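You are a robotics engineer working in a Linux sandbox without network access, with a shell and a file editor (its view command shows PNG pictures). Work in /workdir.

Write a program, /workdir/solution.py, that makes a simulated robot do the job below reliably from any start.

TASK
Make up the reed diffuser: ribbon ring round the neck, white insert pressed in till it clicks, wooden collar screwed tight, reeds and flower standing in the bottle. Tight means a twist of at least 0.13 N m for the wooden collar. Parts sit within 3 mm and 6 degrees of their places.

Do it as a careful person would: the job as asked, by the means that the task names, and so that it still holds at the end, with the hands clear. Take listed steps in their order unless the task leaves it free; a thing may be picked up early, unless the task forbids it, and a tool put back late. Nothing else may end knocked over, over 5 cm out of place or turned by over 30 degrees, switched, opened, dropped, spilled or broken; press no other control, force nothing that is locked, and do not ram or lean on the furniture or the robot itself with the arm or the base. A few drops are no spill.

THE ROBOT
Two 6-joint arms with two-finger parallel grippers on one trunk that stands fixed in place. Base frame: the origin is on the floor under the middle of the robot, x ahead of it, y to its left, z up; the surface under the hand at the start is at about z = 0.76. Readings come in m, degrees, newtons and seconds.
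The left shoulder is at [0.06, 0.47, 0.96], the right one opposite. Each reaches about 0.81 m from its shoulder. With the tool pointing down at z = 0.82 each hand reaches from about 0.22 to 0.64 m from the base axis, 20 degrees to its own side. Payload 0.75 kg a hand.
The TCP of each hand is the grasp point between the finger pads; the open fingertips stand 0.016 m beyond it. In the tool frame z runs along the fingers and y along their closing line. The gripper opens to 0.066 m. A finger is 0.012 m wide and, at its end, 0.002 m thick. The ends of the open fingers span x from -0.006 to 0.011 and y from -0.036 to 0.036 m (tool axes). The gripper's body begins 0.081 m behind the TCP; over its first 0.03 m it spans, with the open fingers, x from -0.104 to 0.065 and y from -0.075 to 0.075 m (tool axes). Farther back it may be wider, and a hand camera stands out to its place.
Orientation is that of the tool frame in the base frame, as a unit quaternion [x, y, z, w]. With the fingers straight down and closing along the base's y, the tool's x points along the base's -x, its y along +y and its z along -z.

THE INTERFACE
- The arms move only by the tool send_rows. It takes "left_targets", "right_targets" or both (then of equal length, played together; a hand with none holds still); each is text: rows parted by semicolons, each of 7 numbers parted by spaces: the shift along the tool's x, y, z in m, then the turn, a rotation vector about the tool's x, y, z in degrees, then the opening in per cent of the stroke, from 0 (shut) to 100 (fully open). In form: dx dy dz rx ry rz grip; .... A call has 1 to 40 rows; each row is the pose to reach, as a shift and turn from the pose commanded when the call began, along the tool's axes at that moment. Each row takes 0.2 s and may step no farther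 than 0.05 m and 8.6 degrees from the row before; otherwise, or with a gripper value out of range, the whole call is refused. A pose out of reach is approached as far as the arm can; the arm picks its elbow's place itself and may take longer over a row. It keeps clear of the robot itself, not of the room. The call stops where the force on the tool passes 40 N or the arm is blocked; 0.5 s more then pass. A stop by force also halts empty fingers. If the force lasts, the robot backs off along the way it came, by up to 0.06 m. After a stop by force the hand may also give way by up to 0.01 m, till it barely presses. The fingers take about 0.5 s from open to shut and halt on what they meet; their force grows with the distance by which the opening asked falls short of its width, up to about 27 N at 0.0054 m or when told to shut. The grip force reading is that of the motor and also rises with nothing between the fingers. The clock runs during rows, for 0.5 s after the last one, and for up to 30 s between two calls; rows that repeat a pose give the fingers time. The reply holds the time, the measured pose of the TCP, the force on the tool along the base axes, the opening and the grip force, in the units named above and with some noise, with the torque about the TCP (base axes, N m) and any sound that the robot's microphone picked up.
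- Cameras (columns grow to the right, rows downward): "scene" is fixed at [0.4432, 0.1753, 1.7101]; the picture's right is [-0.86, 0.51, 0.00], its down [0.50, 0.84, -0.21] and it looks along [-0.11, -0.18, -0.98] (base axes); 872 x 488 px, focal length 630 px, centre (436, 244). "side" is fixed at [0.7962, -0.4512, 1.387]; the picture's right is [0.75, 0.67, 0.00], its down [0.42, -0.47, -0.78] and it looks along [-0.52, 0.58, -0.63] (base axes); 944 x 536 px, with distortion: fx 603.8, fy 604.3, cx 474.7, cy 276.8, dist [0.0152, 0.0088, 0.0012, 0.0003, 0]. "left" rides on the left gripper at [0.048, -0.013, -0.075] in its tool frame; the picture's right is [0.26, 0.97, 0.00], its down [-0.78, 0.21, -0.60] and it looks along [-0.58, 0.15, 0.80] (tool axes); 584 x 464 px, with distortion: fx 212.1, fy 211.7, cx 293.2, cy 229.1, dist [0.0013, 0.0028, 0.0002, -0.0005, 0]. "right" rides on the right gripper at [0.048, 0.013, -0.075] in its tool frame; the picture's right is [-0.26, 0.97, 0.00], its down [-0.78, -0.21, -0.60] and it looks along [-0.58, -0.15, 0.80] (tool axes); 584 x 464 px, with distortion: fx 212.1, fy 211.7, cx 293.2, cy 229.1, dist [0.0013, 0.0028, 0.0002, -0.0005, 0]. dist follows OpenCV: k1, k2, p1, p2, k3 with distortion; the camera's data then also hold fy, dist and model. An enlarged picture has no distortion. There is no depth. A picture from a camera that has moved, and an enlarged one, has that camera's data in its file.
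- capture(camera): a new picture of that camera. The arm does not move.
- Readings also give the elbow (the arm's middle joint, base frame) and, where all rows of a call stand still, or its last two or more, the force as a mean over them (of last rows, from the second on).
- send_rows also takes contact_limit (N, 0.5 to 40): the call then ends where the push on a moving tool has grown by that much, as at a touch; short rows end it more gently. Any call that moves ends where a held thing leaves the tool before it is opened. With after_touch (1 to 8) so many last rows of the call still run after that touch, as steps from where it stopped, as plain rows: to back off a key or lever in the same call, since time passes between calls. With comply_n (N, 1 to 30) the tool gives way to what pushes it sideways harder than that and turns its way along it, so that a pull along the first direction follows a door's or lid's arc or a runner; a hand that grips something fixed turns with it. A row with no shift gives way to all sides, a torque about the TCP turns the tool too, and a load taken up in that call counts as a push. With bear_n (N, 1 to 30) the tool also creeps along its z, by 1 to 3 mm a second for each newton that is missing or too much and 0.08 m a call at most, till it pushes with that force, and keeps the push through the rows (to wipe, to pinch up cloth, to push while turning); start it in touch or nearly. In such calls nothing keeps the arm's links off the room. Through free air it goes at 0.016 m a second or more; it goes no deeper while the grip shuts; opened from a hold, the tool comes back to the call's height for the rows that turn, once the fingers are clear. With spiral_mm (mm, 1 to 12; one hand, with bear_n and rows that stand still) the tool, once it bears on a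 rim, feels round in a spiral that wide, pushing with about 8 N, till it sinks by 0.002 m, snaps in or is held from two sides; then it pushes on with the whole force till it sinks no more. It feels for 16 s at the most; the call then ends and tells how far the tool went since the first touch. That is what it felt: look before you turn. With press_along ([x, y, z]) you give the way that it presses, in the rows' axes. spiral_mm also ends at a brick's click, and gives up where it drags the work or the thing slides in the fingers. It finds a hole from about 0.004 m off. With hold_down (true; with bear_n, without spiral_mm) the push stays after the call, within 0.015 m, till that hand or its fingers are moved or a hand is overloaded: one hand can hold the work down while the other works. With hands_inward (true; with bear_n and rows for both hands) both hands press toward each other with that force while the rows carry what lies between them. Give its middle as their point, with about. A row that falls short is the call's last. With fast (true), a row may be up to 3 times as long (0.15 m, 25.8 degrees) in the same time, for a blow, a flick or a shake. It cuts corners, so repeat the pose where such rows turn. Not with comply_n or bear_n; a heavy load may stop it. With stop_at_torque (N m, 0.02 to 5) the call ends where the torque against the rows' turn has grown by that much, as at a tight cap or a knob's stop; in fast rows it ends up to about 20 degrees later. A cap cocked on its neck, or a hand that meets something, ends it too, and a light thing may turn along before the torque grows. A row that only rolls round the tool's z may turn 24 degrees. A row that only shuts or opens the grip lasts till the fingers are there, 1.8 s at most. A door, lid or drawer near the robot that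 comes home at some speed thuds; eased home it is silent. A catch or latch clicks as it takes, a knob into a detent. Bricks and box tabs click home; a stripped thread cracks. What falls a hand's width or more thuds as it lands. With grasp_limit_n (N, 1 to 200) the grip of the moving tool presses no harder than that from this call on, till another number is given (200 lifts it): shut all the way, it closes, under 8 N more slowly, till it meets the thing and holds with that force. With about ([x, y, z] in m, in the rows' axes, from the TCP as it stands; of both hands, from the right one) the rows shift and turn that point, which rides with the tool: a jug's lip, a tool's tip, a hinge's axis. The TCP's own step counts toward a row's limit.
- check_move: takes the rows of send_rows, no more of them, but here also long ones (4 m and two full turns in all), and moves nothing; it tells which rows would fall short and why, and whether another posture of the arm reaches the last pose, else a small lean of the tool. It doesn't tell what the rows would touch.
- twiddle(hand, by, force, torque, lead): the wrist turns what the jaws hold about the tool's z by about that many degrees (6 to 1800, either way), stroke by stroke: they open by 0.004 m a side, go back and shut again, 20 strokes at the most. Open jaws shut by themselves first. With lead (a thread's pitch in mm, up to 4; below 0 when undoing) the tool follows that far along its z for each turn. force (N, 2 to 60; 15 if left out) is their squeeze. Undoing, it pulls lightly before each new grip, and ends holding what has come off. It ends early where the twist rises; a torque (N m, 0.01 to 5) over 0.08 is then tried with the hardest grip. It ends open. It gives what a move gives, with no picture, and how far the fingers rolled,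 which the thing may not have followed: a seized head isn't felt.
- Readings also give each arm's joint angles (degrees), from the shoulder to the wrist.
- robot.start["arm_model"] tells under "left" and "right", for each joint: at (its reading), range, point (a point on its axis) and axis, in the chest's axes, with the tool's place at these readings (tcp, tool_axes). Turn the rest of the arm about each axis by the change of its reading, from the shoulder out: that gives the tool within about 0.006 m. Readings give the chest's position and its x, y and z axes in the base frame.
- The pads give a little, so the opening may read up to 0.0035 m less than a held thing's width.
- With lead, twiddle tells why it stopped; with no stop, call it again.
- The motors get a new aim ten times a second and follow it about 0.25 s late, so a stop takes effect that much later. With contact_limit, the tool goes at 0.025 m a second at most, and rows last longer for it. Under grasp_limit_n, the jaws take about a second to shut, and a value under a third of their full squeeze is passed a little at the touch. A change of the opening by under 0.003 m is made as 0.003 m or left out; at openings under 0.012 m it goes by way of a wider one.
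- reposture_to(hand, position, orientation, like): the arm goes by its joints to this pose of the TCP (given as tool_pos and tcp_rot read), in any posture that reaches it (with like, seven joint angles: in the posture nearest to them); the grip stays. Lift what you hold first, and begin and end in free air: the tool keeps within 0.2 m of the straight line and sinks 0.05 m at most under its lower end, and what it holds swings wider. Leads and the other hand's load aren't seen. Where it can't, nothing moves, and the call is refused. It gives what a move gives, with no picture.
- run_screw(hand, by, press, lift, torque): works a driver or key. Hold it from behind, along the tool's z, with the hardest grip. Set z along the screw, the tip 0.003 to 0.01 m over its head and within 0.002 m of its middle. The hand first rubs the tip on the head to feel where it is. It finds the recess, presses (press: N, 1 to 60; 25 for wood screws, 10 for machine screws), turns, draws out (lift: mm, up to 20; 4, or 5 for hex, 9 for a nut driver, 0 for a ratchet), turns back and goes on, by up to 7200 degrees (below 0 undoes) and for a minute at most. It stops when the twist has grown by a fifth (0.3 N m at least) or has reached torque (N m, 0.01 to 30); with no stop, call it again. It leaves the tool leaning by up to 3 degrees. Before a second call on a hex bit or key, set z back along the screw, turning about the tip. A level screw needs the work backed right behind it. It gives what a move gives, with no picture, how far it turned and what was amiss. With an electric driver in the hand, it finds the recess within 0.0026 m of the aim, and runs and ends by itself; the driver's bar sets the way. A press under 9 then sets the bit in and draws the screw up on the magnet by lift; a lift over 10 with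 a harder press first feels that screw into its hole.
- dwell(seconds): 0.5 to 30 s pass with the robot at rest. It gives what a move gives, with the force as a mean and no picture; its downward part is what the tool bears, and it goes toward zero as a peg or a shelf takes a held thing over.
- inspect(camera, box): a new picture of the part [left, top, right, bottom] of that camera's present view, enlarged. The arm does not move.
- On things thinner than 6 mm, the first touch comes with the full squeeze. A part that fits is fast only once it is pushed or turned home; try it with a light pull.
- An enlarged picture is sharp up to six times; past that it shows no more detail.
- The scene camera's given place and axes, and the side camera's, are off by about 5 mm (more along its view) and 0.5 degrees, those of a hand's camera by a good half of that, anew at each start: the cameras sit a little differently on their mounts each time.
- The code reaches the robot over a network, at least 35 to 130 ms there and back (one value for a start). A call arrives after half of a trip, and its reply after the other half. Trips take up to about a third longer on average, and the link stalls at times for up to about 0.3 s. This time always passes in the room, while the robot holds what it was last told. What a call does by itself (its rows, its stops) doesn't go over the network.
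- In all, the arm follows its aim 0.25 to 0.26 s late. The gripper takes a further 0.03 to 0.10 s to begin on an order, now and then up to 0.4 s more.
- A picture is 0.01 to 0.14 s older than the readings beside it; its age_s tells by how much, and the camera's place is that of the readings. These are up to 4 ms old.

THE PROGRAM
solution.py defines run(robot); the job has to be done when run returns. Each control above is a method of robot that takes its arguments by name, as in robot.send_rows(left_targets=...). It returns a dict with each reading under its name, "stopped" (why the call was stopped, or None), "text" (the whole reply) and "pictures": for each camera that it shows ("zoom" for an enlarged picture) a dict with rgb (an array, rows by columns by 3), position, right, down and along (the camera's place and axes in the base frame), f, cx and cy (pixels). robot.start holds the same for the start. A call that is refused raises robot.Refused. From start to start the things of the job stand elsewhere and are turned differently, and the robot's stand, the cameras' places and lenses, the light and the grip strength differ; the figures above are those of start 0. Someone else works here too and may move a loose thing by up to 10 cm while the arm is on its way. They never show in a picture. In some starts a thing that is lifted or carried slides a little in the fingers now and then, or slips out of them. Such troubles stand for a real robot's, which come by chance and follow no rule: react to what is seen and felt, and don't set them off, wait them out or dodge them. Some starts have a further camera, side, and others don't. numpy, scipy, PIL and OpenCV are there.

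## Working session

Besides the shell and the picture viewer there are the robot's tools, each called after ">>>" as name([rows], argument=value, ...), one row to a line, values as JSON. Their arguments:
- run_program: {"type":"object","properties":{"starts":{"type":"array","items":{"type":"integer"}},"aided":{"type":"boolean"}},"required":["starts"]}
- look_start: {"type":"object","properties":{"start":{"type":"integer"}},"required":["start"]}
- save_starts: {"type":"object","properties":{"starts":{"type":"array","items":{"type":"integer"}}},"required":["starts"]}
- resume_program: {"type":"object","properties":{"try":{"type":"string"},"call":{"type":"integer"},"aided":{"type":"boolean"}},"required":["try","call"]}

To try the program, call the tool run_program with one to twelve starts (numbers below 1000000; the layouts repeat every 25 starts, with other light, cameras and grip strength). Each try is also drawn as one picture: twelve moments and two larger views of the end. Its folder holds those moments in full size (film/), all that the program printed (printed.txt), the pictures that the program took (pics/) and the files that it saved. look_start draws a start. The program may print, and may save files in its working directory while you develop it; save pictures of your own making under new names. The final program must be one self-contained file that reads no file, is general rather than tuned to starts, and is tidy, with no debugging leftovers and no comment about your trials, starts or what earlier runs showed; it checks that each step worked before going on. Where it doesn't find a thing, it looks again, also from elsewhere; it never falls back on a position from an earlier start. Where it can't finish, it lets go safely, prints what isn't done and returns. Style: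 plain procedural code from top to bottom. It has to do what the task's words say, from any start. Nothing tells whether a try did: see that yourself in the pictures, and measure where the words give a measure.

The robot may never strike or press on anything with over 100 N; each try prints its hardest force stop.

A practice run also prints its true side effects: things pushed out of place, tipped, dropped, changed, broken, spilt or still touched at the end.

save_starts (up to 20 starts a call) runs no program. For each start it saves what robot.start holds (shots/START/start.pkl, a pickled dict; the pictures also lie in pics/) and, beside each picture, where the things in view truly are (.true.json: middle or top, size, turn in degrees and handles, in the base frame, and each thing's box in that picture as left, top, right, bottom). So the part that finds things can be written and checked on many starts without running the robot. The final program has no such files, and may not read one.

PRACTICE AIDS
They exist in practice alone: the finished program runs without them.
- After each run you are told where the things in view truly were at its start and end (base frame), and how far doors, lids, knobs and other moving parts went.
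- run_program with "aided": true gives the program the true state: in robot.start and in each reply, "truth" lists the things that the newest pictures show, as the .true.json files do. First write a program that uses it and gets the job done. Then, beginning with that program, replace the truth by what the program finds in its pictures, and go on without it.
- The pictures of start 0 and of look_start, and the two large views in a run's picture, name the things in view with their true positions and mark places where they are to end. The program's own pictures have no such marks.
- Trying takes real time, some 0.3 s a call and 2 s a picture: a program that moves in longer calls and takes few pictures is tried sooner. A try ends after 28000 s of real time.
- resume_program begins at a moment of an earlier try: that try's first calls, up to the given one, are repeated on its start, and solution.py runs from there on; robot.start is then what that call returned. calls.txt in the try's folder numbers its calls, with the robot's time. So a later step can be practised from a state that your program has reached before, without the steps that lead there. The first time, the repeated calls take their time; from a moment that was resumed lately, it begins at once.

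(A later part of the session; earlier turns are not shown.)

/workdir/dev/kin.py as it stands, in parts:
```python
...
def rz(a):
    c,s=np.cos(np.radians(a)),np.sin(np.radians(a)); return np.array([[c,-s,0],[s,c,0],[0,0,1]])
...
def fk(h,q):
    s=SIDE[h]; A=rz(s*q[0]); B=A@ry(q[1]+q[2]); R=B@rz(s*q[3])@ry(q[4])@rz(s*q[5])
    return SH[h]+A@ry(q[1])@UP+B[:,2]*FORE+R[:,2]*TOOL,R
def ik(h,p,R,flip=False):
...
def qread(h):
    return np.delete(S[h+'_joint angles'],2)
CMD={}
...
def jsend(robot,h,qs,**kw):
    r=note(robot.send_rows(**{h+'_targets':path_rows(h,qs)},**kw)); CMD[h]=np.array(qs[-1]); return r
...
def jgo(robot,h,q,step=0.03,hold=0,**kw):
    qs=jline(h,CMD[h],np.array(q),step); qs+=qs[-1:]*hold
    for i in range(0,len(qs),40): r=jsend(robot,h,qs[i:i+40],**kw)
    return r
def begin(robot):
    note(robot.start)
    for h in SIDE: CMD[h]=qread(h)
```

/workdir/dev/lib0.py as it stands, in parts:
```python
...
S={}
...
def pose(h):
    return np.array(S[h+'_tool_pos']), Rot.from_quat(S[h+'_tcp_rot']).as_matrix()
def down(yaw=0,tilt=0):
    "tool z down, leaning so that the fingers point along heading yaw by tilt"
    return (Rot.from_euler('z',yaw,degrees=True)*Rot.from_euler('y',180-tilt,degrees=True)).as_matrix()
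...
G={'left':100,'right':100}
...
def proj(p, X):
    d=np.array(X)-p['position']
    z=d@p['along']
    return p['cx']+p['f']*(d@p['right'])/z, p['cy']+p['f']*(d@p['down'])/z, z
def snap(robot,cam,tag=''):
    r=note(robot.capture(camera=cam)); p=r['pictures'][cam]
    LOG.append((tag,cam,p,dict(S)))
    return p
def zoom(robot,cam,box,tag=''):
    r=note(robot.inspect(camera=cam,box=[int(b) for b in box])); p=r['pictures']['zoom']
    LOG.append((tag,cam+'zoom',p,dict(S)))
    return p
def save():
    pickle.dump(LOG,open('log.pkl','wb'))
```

```bash
cd /workdir; ls runs/004_start0; cat > /tmp/a.py <<'E'
import pickle,numpy as np,cv2
exec(open('dev/lib0.py').read()); exec(open('dev/kin.py').read())
L=pickle.load(open('runs/004_start0/log.pkl','rb'))
cv2.imwrite('v/a.png',L[0][2]['rgb'][:,:,::-1])
# relative true pose of the camera against the first picture, from features on the table plane
p0=L[0][2]; K=np.array([[p0['f'],0,p0['cx']],[0,p0['fy'],p0['cy']],[0,0,1]])
g0=cv2.cvtColor(p0['rgb'],cv2.COLOR_RGB2GRAY)
pts=cv2.goodFeaturesToTrack(g0,300,0.02,4)
R0=np.c_[p0['right'],p0['down'],p0['along']]
rays=np.c_[cv2.undistortPoints(pts,K,p0['dist'])[:,0],np.ones(len(pts))]@R0.T
X=p0['position']+rays*((0.76-p0['position'][2])/rays[:,2])[:,None]
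ok=(rays[:,2]<-0.2)&(X[:,0]>0.31)&(X[:,1]<0.33)&(X[:,0]<0.7)
pts,X=pts[ok],X[ok]
res={}
for tag,cam,p,s in L[1:]:
    g=cv2.cvtColor(p['rgb'],cv2.COLOR_RGB2GRAY)
    q,st,e=cv2.calcOpticalFlowPyrLK(g0,g,pts,None,winSize=(15,15),maxLevel=3)
    ok,rv,tv,inl=cv2.solvePnPRansac(X,q,K,p0['dist'],reprojectionError=0.5)
    Rc=cv2.Rodrigues(rv)[0].T; c=-Rc@tv.ravel()
    Rr=np.c_[p['right'],p['down'],p['along']]
    tcp=np.array(s['left_tool_pos']); tt=c+Rc@Rr.T@(tcp-p['position'])
    j=int(tag[1])
    print(tag,len(inl),'cmd %.2f'%(s['cmd'][j]-L[-1][3]['cmd'][j]),'read %.2f'%(np.delete(s['left_joint angles'],2)[j]-L[-1][3]['cmd'][j]),'rot',Rot.from_matrix(Rc@Rr.T).as_rotvec(degrees=True).round(2),'tcp',((tt-tcp)*1000).round(1))
E
python3 /tmp/a.py
```

```text
calls.txt
film
film.png
log.pkl
pics
printed.txt
solution.pyTraceback (most recent call last):
  File "/tmp/a.py", line 23, in <module>
    print(tag,len(inl),'cmd %.2f'%(s['cmd'][j]-L[-1][3]['cmd'][j]),'read %.2f'%(np.delete(s['left_joint angles'],2)[j]-L[-1][3]['cmd'][j]),'rot',Rot.from_matrix(Rc@Rr.T).as_rotvec(degrees=True).round(2),'tcp',((tt-tcp)*1000).round(1))
              ~~~^^^^^
TypeError: object of type 'NoneType' has no len()
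```

View /workdir/v/a.png

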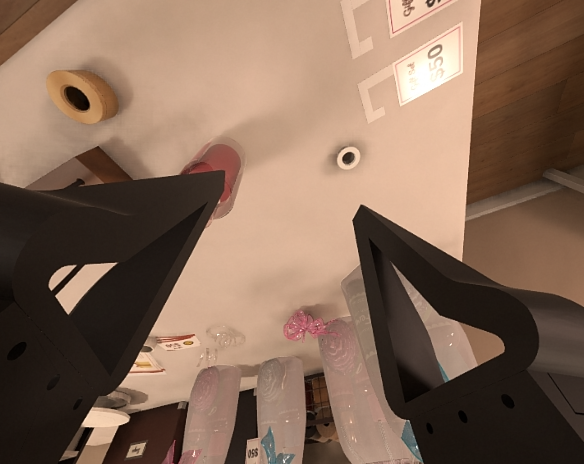

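```bash
cd /workdir; cat > /tmp/a.py <<'E'
import pickle,numpy as np,cv2
from scipy.optimize import least_squares
exec(open('dev/lib0.py').read()); exec(open('dev/kin.py').read())
L=pickle.load(open('runs/004_start0/log.pkl','rb'))
p0=L[0][2]; K=np.array([[p0['f'],0,p0['cx']],[0,p0['fy'],p0['cy']],[0,0,1]])
g0=cv2.cvtColor(p0['rgb'],cv2.COLOR_RGB2GRAY)
m=np.zeros_like(g0); m[20:150,20:470]=255; m[150:178,320:380]=255; m[300:350,270:335]=255
pts=cv2.goodFeaturesToTrack(g0,300,0.02,3,mask=m)
R0=np.c_[p0['right'],p0['down'],p0['along']]
rays=np.c_[cv2.undistortPoints(pts,K,p0['dist'])[:,0],np.ones(len(pts))]@R0.T
X=p0['position']+rays*((0.765-p0['position'][2])/rays[:,2])[:,None]
print(len(X))
for tag,cam,p,s in L[1:]:
    g=cv2.cvtColor(p['rgb'],cv2.COLOR_RGB2GRAY)
    Rr=np.c_[p['right'],p['down'],p['along']]; tcp=np.array(s['left_tool_pos'])
    def pr(x):
        D=Rot.from_rotvec(x[:3]).as_matrix(); c=tcp+x[3:]+D@(p['position']-tcp); u=(X-c)@(D@Rr)
        return u[:,:2]/u[:,2:]*[p0['f'],p0['fy']]+[p0['cx'],p0['cy']]
    q,st,e=cv2.calcOpticalFlowPyrLK(g0,g,pts,pr(np.zeros(6)).astype(np.float32).reshape(-1,1,2),winSize=(13,13),maxLevel=2,flags=cv2.OPTFLOW_USE_INITIAL_FLOW)
    r=least_squares(lambda x:(pr(x)-q[:,0]).ravel(),np.zeros(6),loss='cauchy',f_scale=0.2)
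    j=int(tag[1])
    print(tag,'%.2f'%np.median(abs(r.fun)),'cmd %5.2f'%(s['cmd'][j]-L[-1][3]['cmd'][j]),'read %5.2f'%(np.delete(s['left_joint angles'],2)[j]-L[-1][3]['cmd'][j]),'rot',(rz(40)@np.degrees(r.x[:3])).round(2),'tcp',(rz(40)@r.x[3:]*1000).round(1))
E
python3 /tmp/a.py
```

```text
132
j0 6.44 cmd  0.45 read  0.09 rot [-0.06 -0.15  0.14] tcp [ 0.4  0.2 -1.5]
j0 0.61 cmd  0.90 read  0.69 rot [0.06 0.04 0.07] tcp [ 0.6 -0.2 -0.3]
j0 0.20 cmd  1.35 read  1.19 rot [-0.15 -0.14 -0.05] tcp [ 0.5  0.4 -0. ]
j0 9.12 cmd  1.80 read  1.59 rot [-0.16 -0.05  0.1 ] tcp [ 0.6 -0.1  0.6]
j0 1.28 cmd  1.35 read  1.49 rot [0.03 0.03 0.06] tcp [ 0.8 -0.4  0.8]
j0 0.16 cmd  0.90 read  1.09 rot [-0.04 -0.11 -0.07] tcp [ 0.3  0.2 -0.3]
j0 0.35 cmd  0.45 read  0.59 rot [0.19 0.02 0.07] tcp [ 0.9 -0.9 -0.4]
j0 0.16 cmd  0.00 read  0.09 rot [ 0.23 -0.06  0.02] tcp [ 0.4 -0.6 -1.2]
j0 0.17 cmd -0.45 read -0.51 rot [0.43 0.02 0.05] tcp [ 0.5 -1.  -1.8]
j0 3.33 cmd -0.90 read -0.71 rot [-0.06  1.1   0.16] tcp [ 3.7  0.6 -2.6]
j0 1.70 cmd -1.35 read -1.21 rot [ 0.37 -0.08  0.22] tcp [ 0.5 -0.8 -3.4]
j0 0.51 cmd -1.80 read -1.61 rot [0.8  0.1  0.26] tcp [ 0.9 -2.8 -3. ]
j0 0.68 cmd -1.35 read -1.61 rot [ 0.33 -0.15  0.09] tcp [-0.1 -0.6 -3.7]
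j0 0.50 cmd -0.90 read -1.11 rot [ 0.29 -0.15  0.1 ] tcp [ 0.6 -0.7 -3.3]
j0 0.34 cmd -0.45 read -0.61 rot [ 0.51 -0.01  0.02] tcp [ 0.5 -1.2 -2.1]
j0 0.14 cmd  0.00 read -0.11 rot [ 0.32 -0.03  0.  ] tcp [ 0.3 -1.  -1.6]
j1 0.19 cmd  0.45 read  0.34 rot [ 0.32 -0.08 -0.07] tcp [ 0.1 -1.1 -1.3]
j1 0.29 cmd  0.90 read  0.74 rot [ 0.46  0.05 -0.02] tcp [ 0.4 -1.5 -1.3]
j1 0.59 cmd  1.35 read  0.94 rot [ 0.53  0.1  -0.02] tcp [ 0.6 -2.1 -1.5]
j1 0.26 cmd  1.80 read  1.64 rot [ 0.71  0.2  -0.09] tcp [ 0.9 -2.7 -1.5]
j1 0.69 cmd  1.35 read  1.64 rot [0.75 0.32 0.08] tcp [ 1.3 -3.1 -1.1]
j1 0.18 cmd  0.90 read  1.64 rot [ 0.57  0.19 -0.13] tcp [-0.1 -2.5 -1.5]
j1 10.94 cmd  0.45 read  1.64 rot [-0.51 -0.58 -0.14] tcp [-0.4  1.4 -4.1]
j1 0.26 cmd  0.00 read  1.44 rot [ 0.61  0.13 -0.07] tcp [ 0.5 -2.5 -1.4]
j1 0.14 cmd -0.45 read  1.04 rot [ 0.47  0.03 -0.11] tcp [ 0.1 -1.7 -1.5]
j1 2.50 cmd -0.90 read  0.64 rot [ 0.09 -0.11  0.13] tcp [ 0.3 -0.5 -1.7]
j1 1.63 cmd -1.35 read  0.04 rot [0.24 0.01 0.23] tcp [ 0.7 -0.7 -1. ]
j1 0.19 cmd -1.80 read -0.16 rot [0.22 0.02 0.07] tcp [ 0.  -0.2 -1.7]
j1 0.18 cmd -1.35 read -0.56 rot [ 0.13 -0.09  0.05] tcp [ 0.1  0.1 -1.5]
j1 0.46 cmd -0.90 read -0.56 rot [ 0.15 -0.07  0.19] tcp [ 0.6 -0.2 -1.2]
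j1 0.50 cmd -0.45 read -0.56 rot [ 0.22 -0.01  0.2 ] tcp [ 0.5 -0.5 -1.4]
j1 12.97 cmd  0.00 read -0.36 rot [ 0.1  -0.19  0.28] tcp [ 0.  -0.2 -1.7]
j2 2.30 cmd  0.45 read -0.06 rot [0.34 0.08 0.2 ] tcp [ 0.8 -1.1 -1.1]
j2 0.30 cmd  0.90 read  0.34 rot [0.36 0.06 0.05] tcp [ 0.6 -1.1 -1.3]
j2 8.45 cmd  1.35 read  0.94 rot [ 0.23 -0.14  0.04] tcp [ 0.3 -0.9 -1.5]
j2 0.15 cmd  1.80 read  1.34 rot [ 0.26  0.05 -0.09] tcp [ 0.4 -0.7 -1.4]
j2 0.98 cmd  1.35 read  1.24 rot [ 0.36  0.05 -0.08] tcp [ 0.6 -1.2 -1.4]
j2 0.22 cmd  0.90 read  0.84 rot [ 0.37  0.06 -0.04] tcp [ 0.7 -1.2 -1.2]
j2 6.26 cmd  0.45 read  0.34 rot [ 0.04 -0.12  0.03] tcp [ 0.4 -0.  -1.7]
j2 0.14 cmd  0.00 read -0.26 rot [ 0.27 -0.08 -0.01] tcp [ 0.1 -0.5 -1.3]
j2 0.24 cmd -0.45 read -0.66 rot [ 0.31 -0.03  0.05] tcp [ 0.3 -1.2 -1.5]
j2 0.80 cmd -0.90 read -1.06 rot [0.3  0.06 0.27] tcp [ 0.8 -1.1 -1. ]
j2 10.39 cmd -1.35 read -1.66 rot [ 0.14 -0.09  0.39] tcp [ 0.4 -0.3 -1.6]
j2 0.62 cmd -1.80 read -2.26 rot [ 0.06 -0.28  0.12] tcp [-0.2  0.4 -2. ]
j2 0.28 cmd -1.35 read -2.06 rot [ 0.15 -0.23  0.07] tcp [-0.3 -0.3 -2.1]
j2 0.27 cmd -0.90 read -1.66 rot [ 0.23 -0.16  0.08] tcp [-0.2 -0.5 -1.8]
j2 0.30 cmd -0.45 read -0.96 rot [ 0.34 -0.04  0.04] tcp [ 0.3 -1.1 -1.5]
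j2 0.97 cmd  0.00 read -0.56 rot [0.31 0.   0.17] tcp [ 0.8 -1.  -1.1]
j3 4.44 cmd  0.45 read  0.30 rot [ 0.05 -0.12  0.14] tcp [ 0.3 -0.2 -1.7]
j3 0.20 cmd  0.90 read  0.80 rot [ 0.2  -0.06 -0.03] tcp [-0.1 -0.4 -1.4]
j3 0.47 cmd  1.35 read  1.00 rot [0.25 0.09 0.14] tcp [ 0.6 -1.  -1. ]
j3 0.68 cmd  1.80 read  1.50 rot [0.13 0.03 0.14] tcp [ 0.3 -0.3 -1.2]
j3 0.61 cmd  1.35 read  1.50 rot [0.11 0.03 0.13] tcp [ 0.2 -0.3 -1.2]
j3 0.63 cmd  0.90 read  1.00 rot [0.27 0.06 0.17] tcp [ 0.5 -0.7 -1.2]
j3 0.17 cmd  0.45 read  0.30 rot [0.35 0.   0.  ] tcp [ 0.4 -1.4 -1.3]
j3 0.25 cmd -0.00 read  0.30 rot [ 0.33 -0.02  0.01] tcp [ 0.3 -1.3 -1.2]
j3 1.91 cmd -0.45 read -0.20 rot [0.42 0.06 0.21] tcp [ 0.7 -1.5 -1.3]
j3 0.16 cmd -0.90 read -0.80 rot [ 0.42 -0.04 -0.02] tcp [ 0.1 -1.2 -1.4]
j3 1.71 cmd -1.35 read -1.40 rot [0.49 0.05 0.24] tcp [ 0.9 -1.7 -1.3]
j3 0.35 cmd -1.80 read -1.40 rot [ 0.44 -0.02  0.06] tcp [ 0.6 -1.4 -1.6]
j3 0.53 cmd -1.35 read -1.40 rot [0.49 0.01 0.12] tcp [ 0.8 -1.6 -1.4]
j3 6.45 cmd -0.90 read -1.20 rot [ 0.06 -0.19  0.12] tcp [ 0.2 -0.1 -2.4]
j3 0.19 cmd -0.45 read -0.60 rot [ 0.43 -0.02  0.03] tcp [ 0.6 -1.4 -1.6]
j3 2.10 cmd  0.00 read -0.40 rot [0.34 0.04 0.19] tcp [ 0.9 -1.2 -1.3]
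j4 0.35 cmd  0.45 read  0.31 rot [ 0.46 -0.01  0.02] tcp [ 0.6 -1.4 -1.7]
j4 1.18 cmd  0.90 read  0.81 rot [0.31 0.03 0.11] tcp [ 0.6 -1.  -1.3]
j4 0.19 cmd  1.35 read  1.71 rot [0.3  0.04 0.06] tcp [ 0.7 -0.8 -1.2]
j4 0.19 cmd  1.80 read  2.01 rot [0.3  0.01 0.05] tcp [ 0.6 -0.7 -1. ]
j4 0.31 cmd  1.35 read  1.91 rot [0.31 0.05 0.08] tcp [ 0.7 -0.7 -1.2]
j4 0.29 cmd  0.90 read  1.31 rot [0.34 0.1  0.1 ] tcp [ 0.9 -0.8 -0.7]
j4 0.20 cmd  0.45 read  1.21 rot [ 0.3  -0.    0.03] tcp [ 0.5 -0.6 -1. ]
j4 0.23 cmd  0.00 read  0.51 rot [0.38 0.   0.02] tcp [ 0.4 -1.2 -1.3]
j4 4.15 cmd -0.45 read  0.31 rot [ 0.22 -0.14  0.2 ] tcp [ 0.3 -0.9 -2. ]
j4 0.21 cmd -0.90 read -0.59 rot [ 0.34  0.   -0.  ] tcp [ 0.1 -1.4 -1.5]
j4 2.63 cmd -1.35 read -0.59 rot [ 0.19 -0.06  0.24] tcp [ 0.2 -1.  -1.8]
j4 0.32 cmd -1.80 read -1.19 rot [ 0.45  0.03 -0.  ] tcp [ 0.2 -1.9 -1.4]
j4 0.55 cmd -1.35 read -0.99 rot [ 0.33 -0.04  0.03] tcp [ 0.4 -1.4 -1.8]
j4 5.87 cmd -0.90 read -0.89 rot [ 0.2  -0.02  0.2 ] tcp [ 0.5 -1.  -2. ]
j4 3.20 cmd -0.45 read  0.01 rot [ 0.1  -0.11  0.17] tcp [ 0.3 -0.4 -1.9]
j4 0.74 cmd  0.00 read  0.01 rot [0.43 0.1  0.14] tcp [ 0.9 -1.7 -1.2]
j5 34.40 cmd  0.45 read  0.39 rot [-0.46 -0.63 -0.08] tcp [-0.8  1.7 -3.5]
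j5 0.86 cmd  0.90 read  0.59 rot [0.38 0.07 0.14] tcp [ 0.9 -1.5 -1.1]
j5 0.20 cmd  1.35 read  1.09 rot [ 0.33 -0.05 -0.  ] tcp [ 0.1 -1.  -1.4]
j5 11.83 cmd  1.80 read  1.39 rot [-0.82 -0.99 -0.1 ] tcp [-1.9  3.5 -4.3]
j5 3.67 cmd  1.35 read  1.39 rot [ 0.27 -0.03  0.28] tcp [ 0.5 -0.8 -1.7]
j5 2.15 cmd  0.90 read  0.99 rot [0.24 0.   0.15] tcp [ 0.5 -0.8 -1.4]
j5 0.19 cmd  0.45 read  0.89 rot [ 0.39 -0.01 -0.02] tcp [ 0.3 -1.2 -1.2]
j5 0.24 cmd  0.00 read -0.11 rot [0.35 0.04 0.02] tcp [ 0.4 -0.9 -1.3]
j5 0.38 cmd -0.45 read -0.11 rot [0.34 0.05 0.03] tcp [ 0.5 -0.8 -1.4]
j5 0.20 cmd -0.90 read -0.41 rot [ 0.39 -0.   -0.01] tcp [ 0.5 -1.1 -1.5]
j5 0.18 cmd -1.35 read -1.21 rot [0.4 0.  0. ] tcp [ 0.4 -1.2 -1.5]
j5 0.21 cmd -1.80 read -1.51 rot [0.31 0.01 0.  ] tcp [ 0.8 -1.2 -1.3]
j5 0.28 cmd -1.35 read -1.51 rot [0.45 0.05 0.04] tcp [ 0.6 -1.9 -1.4]
j5 0.20 cmd -0.90 read -1.01 rot [0.33 0.04 0.01] tcp [ 0.5 -1.1 -1.3]
j5 0.31 cmd -0.45 read -0.51 rot [0.44 0.04 0.04] tcp [ 0.5 -1.7 -1.3]
j5 0.39 cmd  0.00 read -0.31 rot [0.38 0.01 0.02] tcp [ 0.4 -1.2 -1.3]
```

```bash
cd /workdir; cat > dev/e3.py <<'E'
def run(robot):
    begin(robot)
    h='left'
    c=np.array([0.44,0.16,0.93]); R=down(-40)
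    jgo(robot,h,ik(h,c,R))
    rng=np.random.default_rng(0)
    def trial(name,make,n=10):
        E=[];Q=[]
        for k in range(n):
            p=c+rng.uniform(-0.003,0.003,3); q=ik(h,p,R)
            jsend(robot,h,make(q,p)); E.append(rz(40)@(pose(h)[0]-p)*1000); Q.append(qread(h)-q)
        print(f'{name:22s}','mean',np.mean(E,0).round(2),'sd',np.std(E,0).round(2),'| q mean',np.mean(Q,0).round(2),'sd',np.std(Q,0).round(2))
    d=np.array([1,-1,-1,1,1,1.])
    for A in(1.0,2.0):
      for n in(1,2,4,8):
        trial(f'back {A} in {n}',lambda q,p:[q+A*d,q+A*d]+[q+A*d*(1-k/n) for k in range(1,n+1)])
    for n in(2,5,10):
        trial(f'vertical in {n}',lambda q,p:[ik(h,p+[0,0,.02],R)]*2+[ik(h,p+[0,0,.02*(1-k/n)],R) for k in range(1,n+1)])
    for seq in([1.2,-0.9,0.7,-0.5,0.35,-0.2,0],[1.2,-1.1,1,-.9,.8,-.7,.6,-.5,.4,-.3,.2,0],[1,1,-.8,-.8,.6,.6,-.45,-.45,.3,.3,-.2,-.2,0]):
        trial(f'dither {len(seq)}',lambda q,p:[q+a*d for a in seq])
    trial('back 2 in 2 hold',lambda q,p:[q+2*d,q+2*d,q+d,q,q,q,q,q])
E
cat dev/lib0.py dev/kin.py dev/e3.py > solution.py
```

```text
(no output)
```

>>> run_program(starts=[0])

```text
start 0: the program ran to its end; ended at 310 s after 151 calls; force stops 0; side effects: none; picture: runs/005_start0/film.png
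truly, at the start (base frame, m): diffuser bottle middle [0.439, 0.083, 0.819], turned -46.0 degrees; ribbon ring middle [0.516, -0.139, 0.764], turned -17.0 degrees; reed middle [0.389, -0.047, 0.859], turned -90.0 degrees; reed middle [0.389, -0.123, 0.859], turned -90.0 degrees; reed middle [0.441, -0.047, 0.859], turned -90.0 degrees; wood flower middle [0.302, -0.114, 0.765], turned 39.0 degrees; neck insert middle [0.497, 0.21, 0.766], turned -7.0 degrees; wooden collar middle [0.338, 0.009, 0.772], turned 29.0 degrees; reed block middle [0.415, -0.085, 0.777], turned -90.0 degrees; 25 dollar hang tag middle [0.338, 0.287, 0.76], turned 177.0 degrees; 35 dollar hang tag middle [0.395, 0.287, 0.76], turned 180.0 degrees; 50 dollar hang tag middle [0.452, 0.287, 0.76], turned -177.0 degrees; fern gift bow middle [0.703, 0.191, 0.986], turned -88.0 degrees; fern gift bag front handle middle [0.721, 0.195, 1.003], turned -88.0 degrees; fern gift bag back handle middle [0.767, 0.2, 1.009], turned -90.0 degrees; bottle cap middle [0.744, 0.234, 0.914], turned -83.0 degrees
truly, at the end (base frame, m): diffuser bottle middle [0.439, 0.083, 0.819], turned -46.0 degrees; ribbon ring middle [0.516, -0.139, 0.764], turned -17.0 degrees; reed middle [0.389, -0.047, 0.859], turned -90.0 degrees; reed middle [0.389, -0.123, 0.859], turned -90.0 degrees; reed middle [0.441, -0.047, 0.859], turned -90.0 degrees; wood flower middle [0.302, -0.114, 0.765], turned 39.0 degrees; neck insert middle [0.497, 0.21, 0.766], turned -7.0 degrees; wooden collar middle [0.338, 0.009, 0.772], turned 29.0 degrees; 50 dollar hang tag middle [0.452, 0.287, 0.76], turned -177.0 degrees; 35 dollar hang tag middle [0.395, 0.287, 0.76], turned 180.0 degrees; 25 dollar hang tag middle [0.338,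 0.287, 0.76], turned 177.0 degrees; reed block middle [0.415, -0.085, 0.777], turned -90.0 degrees; fern gift bow middle [0.703, 0.191, 0.986], turned -88.0 degrees; packed bath pouf middle [0.696, 0.217, 0.815], turned -86.0 degrees; fern gift bag front handle middle [0.721, 0.195, 1.003], turned -88.0 degrees; fern gift bag middle [0.736, 0.201, 0.861]
back 1.0 in 1          mean [1.57 0.42 2.85] sd [0.35 0.37 2.68] | q mean [-0.1   0.04 -0.64  0.12  0.4   0.11] sd [0.04 0.31 0.08 0.09 0.1  0.09]
back 1.0 in 2          mean [ 1.45 -0.15  2.97] sd [0.42 0.36 2.18] | q mean [-0.03 -0.04 -0.51  0.12  0.29  0.07] sd [0.05 0.3  0.16 0.1  0.17 0.12]
back 1.0 in 4          mean [ 1.73 -0.68  1.85] sd [0.36 0.21 2.24] | q mean [ 0.06  0.16 -0.64  0.09  0.37  0.11] sd [0.06 0.28 0.12 0.1  0.13 0.11]
back 1.0 in 8          mean [ 1.46 -0.55  2.01] sd [0.5  0.18 2.35] | q mean [ 0.05  0.11 -0.57  0.04  0.37  0.14] sd [0.04 0.24 0.16 0.1  0.09 0.13]
back 2.0 in 1          mean [1.76 0.75 6.55] sd [0.66 0.8  0.35] | q mean [-0.13 -0.29 -0.8   0.1   0.62  0.1 ] sd [0.11 0.17 0.29 0.1  0.2  0.09]
back 2.0 in 2          mean [2.   0.21 5.97] sd [0.47 0.59 0.62] | q mean [-0.05 -0.21 -0.83  0.05  0.57  0.06] sd [0.09 0.14 0.21 0.09 0.2  0.14]
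back 2.0 in 4          mean [ 2.16 -0.64  6.16] sd [0.53 0.31 0.65] | q mean [ 0.07 -0.23 -0.84  0.07  0.55  0.26] sd [0.04 0.1  0.19 0.06 0.14 0.13]
back 2.0 in 8          mean [ 2.18 -0.71  5.63] sd [0.37 0.28 0.55] | q mean [ 0.04 -0.24 -0.76  0.12  0.43  0.16] sd [0.05 0.07 0.13 0.11 0.13 0.14]
vertical in 2          mean [1.83 0.52 1.69] sd [0.47 1.05 2.22] | q mean [-0.11  0.3  -0.85  0.1   0.56  0.01] sd [0.13 0.24 0.15 0.   0.08 0.13]
vertical in 5          mean [2.03 0.39 4.06] sd [0.42 0.67 2.19] | q mean [-0.09  0.1  -0.93  0.1   0.63 -0.  ] sd [0.09 0.24 0.12 0.   0.07 0.1 ]
vertical in 10         mean [1.75 0.2  2.96] sd [0.39 0.67 2.8 ] | q mean [-0.03  0.12 -0.79  0.03  0.55  0.07] sd [0.08 0.31 0.1  0.05 0.04 0.08]
dither 7               mean [ 0.59  0.45 -2.11] sd [0.49 0.53 2.39] | q mean [-0.    0.49 -0.42 -0.12  0.32  0.05] sd [0.06 0.31 0.08 0.06 0.17 0.13]
dither 12              mean [-0.14  0.09 -3.21] sd [0.48 0.61 2.05] | q mean [-0.01  0.54 -0.28 -0.02  0.35  0.03] sd [0.07 0.22 0.09 0.07 0.09 0.08]
dither 13              mean [ 0.52  0.98 -2.93] sd [0.65 0.49 0.85] | q mean [-0.06  0.54 -0.37 -0.1   0.29 -0.  ] sd [0.07 0.1  0.11 0.06 0.18 0.15]
back 2 in 2 hold       mean [ 1.9  -0.34  5.43] sd [0.33 0.37 0.42] | q mean [ 0.02 -0.21 -0.71  0.03  0.45  0.2 ] sd [0.07 0.11 0.19 0.12 0.2  0.13]
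```

```bash
cd /workdir; cat >> dev/kin.py <<'E'
def lin(robot,h,p,R=None,step=0.03,flip=False,**kw):
    p0,R0=fk(h,CMD[h])
    if R is None: R=R0
    rv=Rot.from_matrix(R0.T@R).as_rotvec()
    n=int(max(1,np.ceil(np.linalg.norm(p-p0)/step),np.ceil(np.degrees(np.linalg.norm(rv))/7)))
    qs=[ik(h,p0+(p-p0)*k/n,R0@Rot.from_rotvec(rv*k/n).as_matrix(),flip) for k in range(1,n+1)]
    for i in range(0,n,40): r=jsend(robot,h,qs[i:i+40],**kw)
    print(h,'lin',p,'err',((pose(h)[0]-p)*1000).round(1),qread(h),r['stopped'],S[h+'_wrist_force'])
    return r
def zoom_at(robot,cam,p,X,half,tag):
    u,v,z=proj(p,X); s=half*p['f']/z; H,W=p['rgb'].shape[:2]
    return zoom(robot,cam,[max(0,u-s*W/H),max(0,v-s),min(W,u+s*W/H),min(H,v+s)],tag)
E
cat > dev/e4.py <<'E'
def run(robot):
    begin(robot)
    T={t['name']:np.array(t['centre']) for t in S['truth']}
    B=T['diffuser bottle'].copy(); B[2]=0.878
    jgo(robot,'right',ik('right',np.array([0.3,-0.3,1.05]),down(0)))
    h='left'
    for tilt in(0,30):
        R=down(-45,tilt)
        lin(robot,h,B+[0,0,0.10],R)
        for dz in(0.06,0.03):
            lin(robot,h,B+[0,0,dz],R)
            p=snap(robot,h,f'bottle {tilt} {dz}'); zoom_at(robot,h,p,B-[0,0,.02],0.055,'z')
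        snap(robot,'side');snap(robot,'scene')
    lin(robot,h,B+[0,0,0.10],down(-45))
    I=T['neck insert']
    lin(robot,h,I+[0,0,0.2],down(-45))
    for dz in(0.08,0.035):
        lin(robot,h,I+[0,0,dz],down(-45))
        p=snap(robot,h,f'insert {dz}'); zoom_at(robot,h,p,I,0.035,'z')
    lin(robot,h,I+[0,0,0.2],down(-45))
    lin(robot,h,np.array([0.45,0.1,1.0]),down(-45))
    for k,(tilt,roll,g) in enumerate([(90,0,100),(90,90,100),(90,90,0),(90,0,0)]):
        G[h]=g
        jgo(robot,h,ik(h,np.array([0.6,0.0,1.05]),down(-45,80)@rz(roll)))
        p=snap(robot,'scene',f'hand{k}'); zoom_at(robot,'scene',p,pose(h)[0]-0.1*pose(h)[1][:,2],0.15,'zhand')
        snap(robot,h)
    save()
E
cat dev/lib0.py dev/kin.py dev/e4.py > solution.py
cat > dev/sheet.py <<'E'
import sys,pickle,cv2,numpy as np
def sheet(ims,out,n=3,w=584,h=464):
    o=[]
    for im in ims:
        s=min(w/im.shape[1],h/im.shape[0]); im=cv2.resize(im,None,fx=s,fy=s,interpolation=cv2.INTER_AREA if s<1 else cv2.INTER_CUBIC)[:h,:w]
        c=np.zeros((h,w,3),np.uint8); c[:im.shape[0],:im.shape[1]]=im; o.append(c)
    while len(o)%n: o.append(o[0]*0)
    cv2.imwrite(out,np.vstack([np.hstack(o[i:i+n]) for i in range(0,len(o),n)]))
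if __name__=='__main__':
    import glob
    d=glob.glob(f'runs/{int(sys.argv[1]):03d}_*')[0]
    fs=sorted(glob.glob(d+'/pics/*.png'))
    if len(sys.argv)==2: print([(i,f.split('/')[-1][:-4]) for i,f in enumerate(fs)]); sys.exit()
    idx=eval('np.r_['+sys.argv[2]+']'); ims=[]
    for i in idx:
        im=cv2.imread(fs[i]); cv2.putText(im,fs[i].split('/')[-1][:-4],(5,20),0,0.6,(0,255,255),1); ims.append(im)
    n=int(sys.argv[3]) if len(sys.argv)>3 else 3
    w=int(sys.argv[4]) if len(sys.argv)>4 else 584
    sheet(ims,'v/a.png',n,w,w*464//584)
E
```

```text
(no output)
```

>>> run_program(starts=[0], aided=true)

```text
start 0: the program ran to its end; ended at 46 s after 45 calls; force stops 0; side effects: none; picture: runs/006_start0/film.png
truly, at the start (base frame, m): diffuser bottle middle [0.439, 0.083, 0.819], turned -46.0 degrees; ribbon ring middle [0.516, -0.139, 0.764], turned -17.0 degrees; reed middle [0.389, -0.047, 0.859], turned -90.0 degrees; reed middle [0.389, -0.123, 0.859], turned -90.0 degrees; reed middle [0.441, -0.047, 0.859], turned -90.0 degrees; wood flower middle [0.302, -0.114, 0.765], turned 39.0 degrees; neck insert middle [0.497, 0.21, 0.766], turned -7.0 degrees; wooden collar middle [0.338, 0.009, 0.772], turned 29.0 degrees; reed block middle [0.415, -0.085, 0.777], turned -90.0 degrees; 25 dollar hang tag middle [0.338, 0.287, 0.76], turned 177.0 degrees; 35 dollar hang tag middle [0.395, 0.287, 0.76], turned 180.0 degrees; 50 dollar hang tag middle [0.452, 0.287, 0.76], turned -177.0 degrees; fern gift bow middle [0.703, 0.191, 0.986], turned -88.0 degrees; fern gift bag front handle middle [0.721, 0.195, 1.003], turned -88.0 degrees; fern gift bag back handle middle [0.767, 0.2, 1.009], turned -90.0 degrees;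 bottle cap middle [0.744, 0.234, 0.914], turned -83.0 degrees
truly, at the end (base frame, m): diffuser bottle middle [0.439, 0.083, 0.819], turned -46.0 degrees; ribbon ring middle [0.516, -0.139, 0.764], turned -17.0 degrees; reed middle [0.389, -0.047, 0.859], turned -90.0 degrees; reed middle [0.389, -0.123, 0.859], turned -90.0 degrees; reed middle [0.441, -0.047, 0.859], turned -90.0 degrees; wood flower middle [0.302, -0.114, 0.765], turned 39.0 degrees; neck insert middle [0.497, 0.21, 0.766], turned -7.0 degrees; wooden collar middle [0.338, 0.009, 0.772], turned 29.0 degrees; fern gift bow middle [0.703, 0.191, 0.986], turned -88.0 degrees; clear cap middle [0.75, 0.159, 0.934], turned -85.0 degrees; fern gift bag front handle middle [0.721, 0.195, 1.003], turned -88.0 degrees; fern gift bag back handle middle [0.767, 0.2, 1.009], turned -90.0 degrees; tulle frill middle [0.787, 0.18, 0.975]; body mist bottle middle [0.75, 0.159, 0.855], turned -85.0 degrees; bottle cap middle [0.744, 0.234, 0.914], turned -83.0 degrees; fern gift bag middle [0.736, 0.201, 0.861]
left lin [0.439 0.083 0.978] err [0.2 2.  0.2] [45.5 41.2 42.7 -0.2 96.2  0.8] None [-11.1, 11.2, -3.1]
left lin [0.439 0.083 0.938] err [2.  0.2 2.2] [45.5 41.3 49.9 -0.1 88.8  0.8] None [2.9, -4.1, 2.9]
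left lin [0.439 0.083 0.908] err [ 2.9 -0.3  5.2] [45.5 41.8 54.2 -0.1 83.7  0.8] None [1.3, -0.2, 3.6]
left lin [0.439 0.083 0.978] err [ 2.5  0.  -9.3] [45.6 19.9 85.2 -0.9 46.3  1.1] None [8.5, -7.6, -0.4]
left lin [0.439 0.083 0.938] err [2.2 0.8 5.7] [45.6 20.4 90.  -1.  39.2  1.2] None [0.8, -0.1, 2.9]
left lin [0.439 0.083 0.908] err [3.2 0.2 6.5] [45.6 22.7 92.3 -1.1 34.6  1.3] None [1.0, -1.1, 3.2]
left lin [0.439 0.083 0.978] err [-0.7  0.3  0.1] [45.7 41.1 43.  -0.2 95.8  0.8] None [-9.8, 11.3, -3.9]
left lin [0.497 0.21  0.966] err [ 3.   0.6 -9.9] [ 30.5  33.7  60.3   0.1  87.2 -14.1] None [13.5, -7.5, 1.7]
left lin [0.497 0.21  0.846] err [3.9 0.2 5.5] [ 30.5  37.7  73.7   0.1  68.1 -14.2] None [1.2, -0.5, 3.1]
left lin [0.497 0.21  0.801] err [3.8 0.3 5.4] [ 30.5  41.6  75.9   0.1  62.  -14.2] None [1.7, -1.7, 3.1]
left lin [0.497 0.21  0.966] err [  0.2   1.7 -15.2] [ 30.5  33.4  61.9   0.1  86.4 -14.2] None [1.6, -0.7, -4.5]
left lin [0.45 0.1  1.  ] err [-0.5  0.   0.9] [ 43.5  41.1  38.5   0.  100.4  -1.6] None [-10.6, 10.6, -4.3]
```

```bash
cd /workdir; python3 dev/sheet.py 6; python3 dev/sheet.py 6 4:8,10:14,16:20 4 480
```

```text
[(0, '000_left'), (1, '000_right'), (2, '000_scene'), (3, '000_side'), (4, '005_left'), (5, '006_zoom'), (6, '008_left'), (7, '009_zoom'), (8, '010_side'), (9, '011_scene'), (10, '014_left'), (11, '015_zoom'), (12, '017_left'), (13, '018_zoom'), (14, '019_side'), (15, '020_scene'), (16, '024_left'), (17, '025_zoom'), (18, '028_left'), (19, '029_zoom'), (20, '034_scene'), (21, '035_zoom'), (22, '036_left'), (23, '039_scene'), (24, '040_zoom'), (25, '041_left'), (26, '043_scene'), (27, '044_zoom'), (28, '045_left'), (29, '048_scene'), (30, '049_zoom'), (31, '050_left')]
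```

View /workdir/v/a.png

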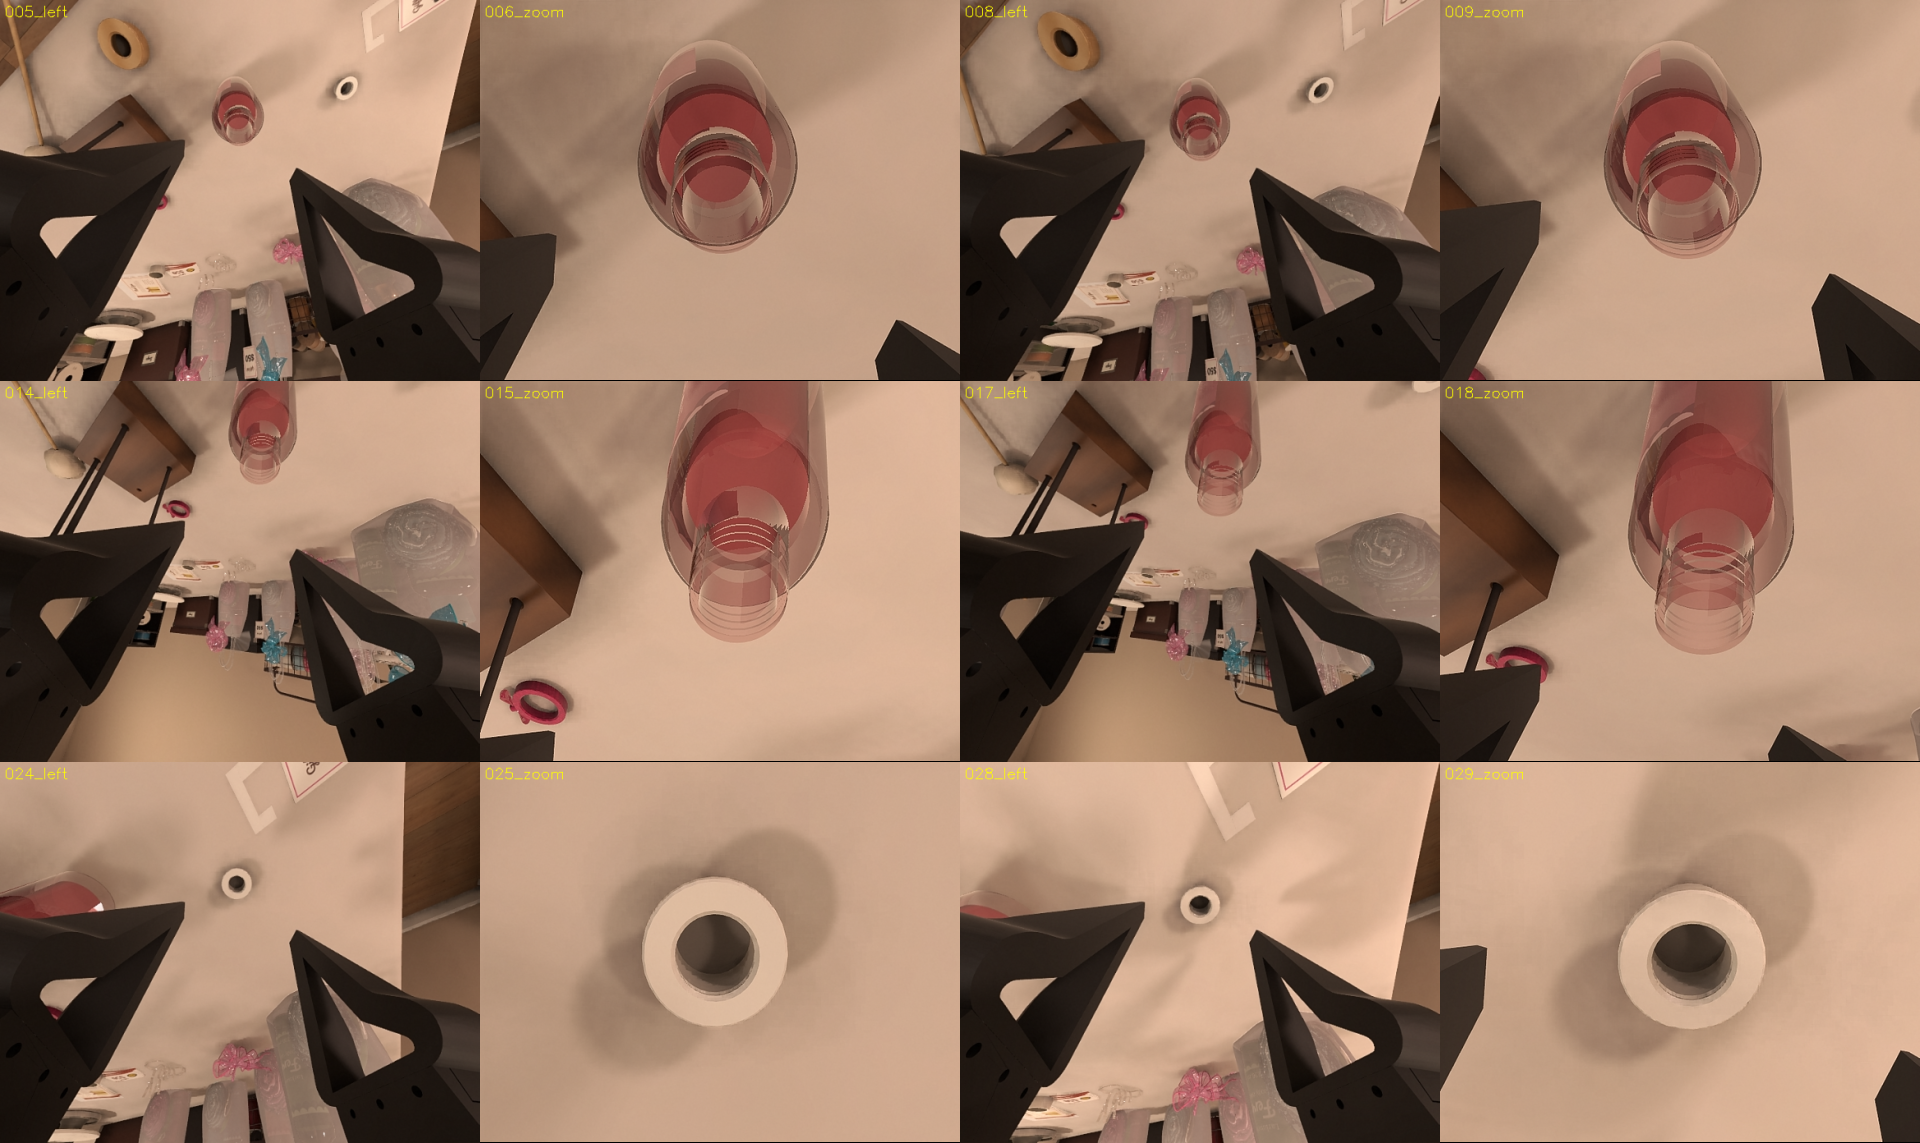

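```bash
cd /workdir; cat > /tmp/a.py <<'E'
import pickle,numpy as np,cv2,sys
sys.path.insert(0,'dev'); from sheet import sheet
exec(open('dev/lib0.py').read()); exec(open('dev/kin.py').read())
L=pickle.load(open('runs/006_start0/log.pkl','rb'))
ims=[]
for tag,cam,p,s in L:
    if tag=='zhand':
        S.update(s); P,R=pose('left')
        # rectify onto the tool plane facing the camera
        ax=0 if abs(R[2,0])<abs(R[2,1]) else 1
        zz,uu=np.meshgrid(np.linspace(-0.27,0.05,960),np.linspace(-0.12,0.12,720))
        X=P+zz[...,None]*R[:,2]+uu[...,None]*R[:,ax]
        u,v,_=proj(p,X)
        im=cv2.remap(p['rgb'][:,:,::-1],u.astype('f4'),v.astype('f4'),1); im=(255*(im/255.)**0.6).astype('u1')
        for z in np.arange(-0.26,0.05,0.02):
            x=int((z+0.27)*3000); cv2.line(im,(x,0),(x,720),(0,200,0),1); cv2.putText(im,f'{z*1000:.0f}',(x,12),0,0.4,(0,255,255))
        for z in np.arange(-0.12,0.12,0.02):
            x=int((z+0.12)*3000); cv2.line(im,(0,x),(960,x),(0,200,0),1); cv2.putText(im,'xy'[ax]+f'{z*1000:.0f}',(0,x),0,0.4,(0,255,255))
        ims.append(im)
sheet(ims,'v/a.png',2,960,720)
E
python3 /tmp/a.py
```

```text
(no output)
```

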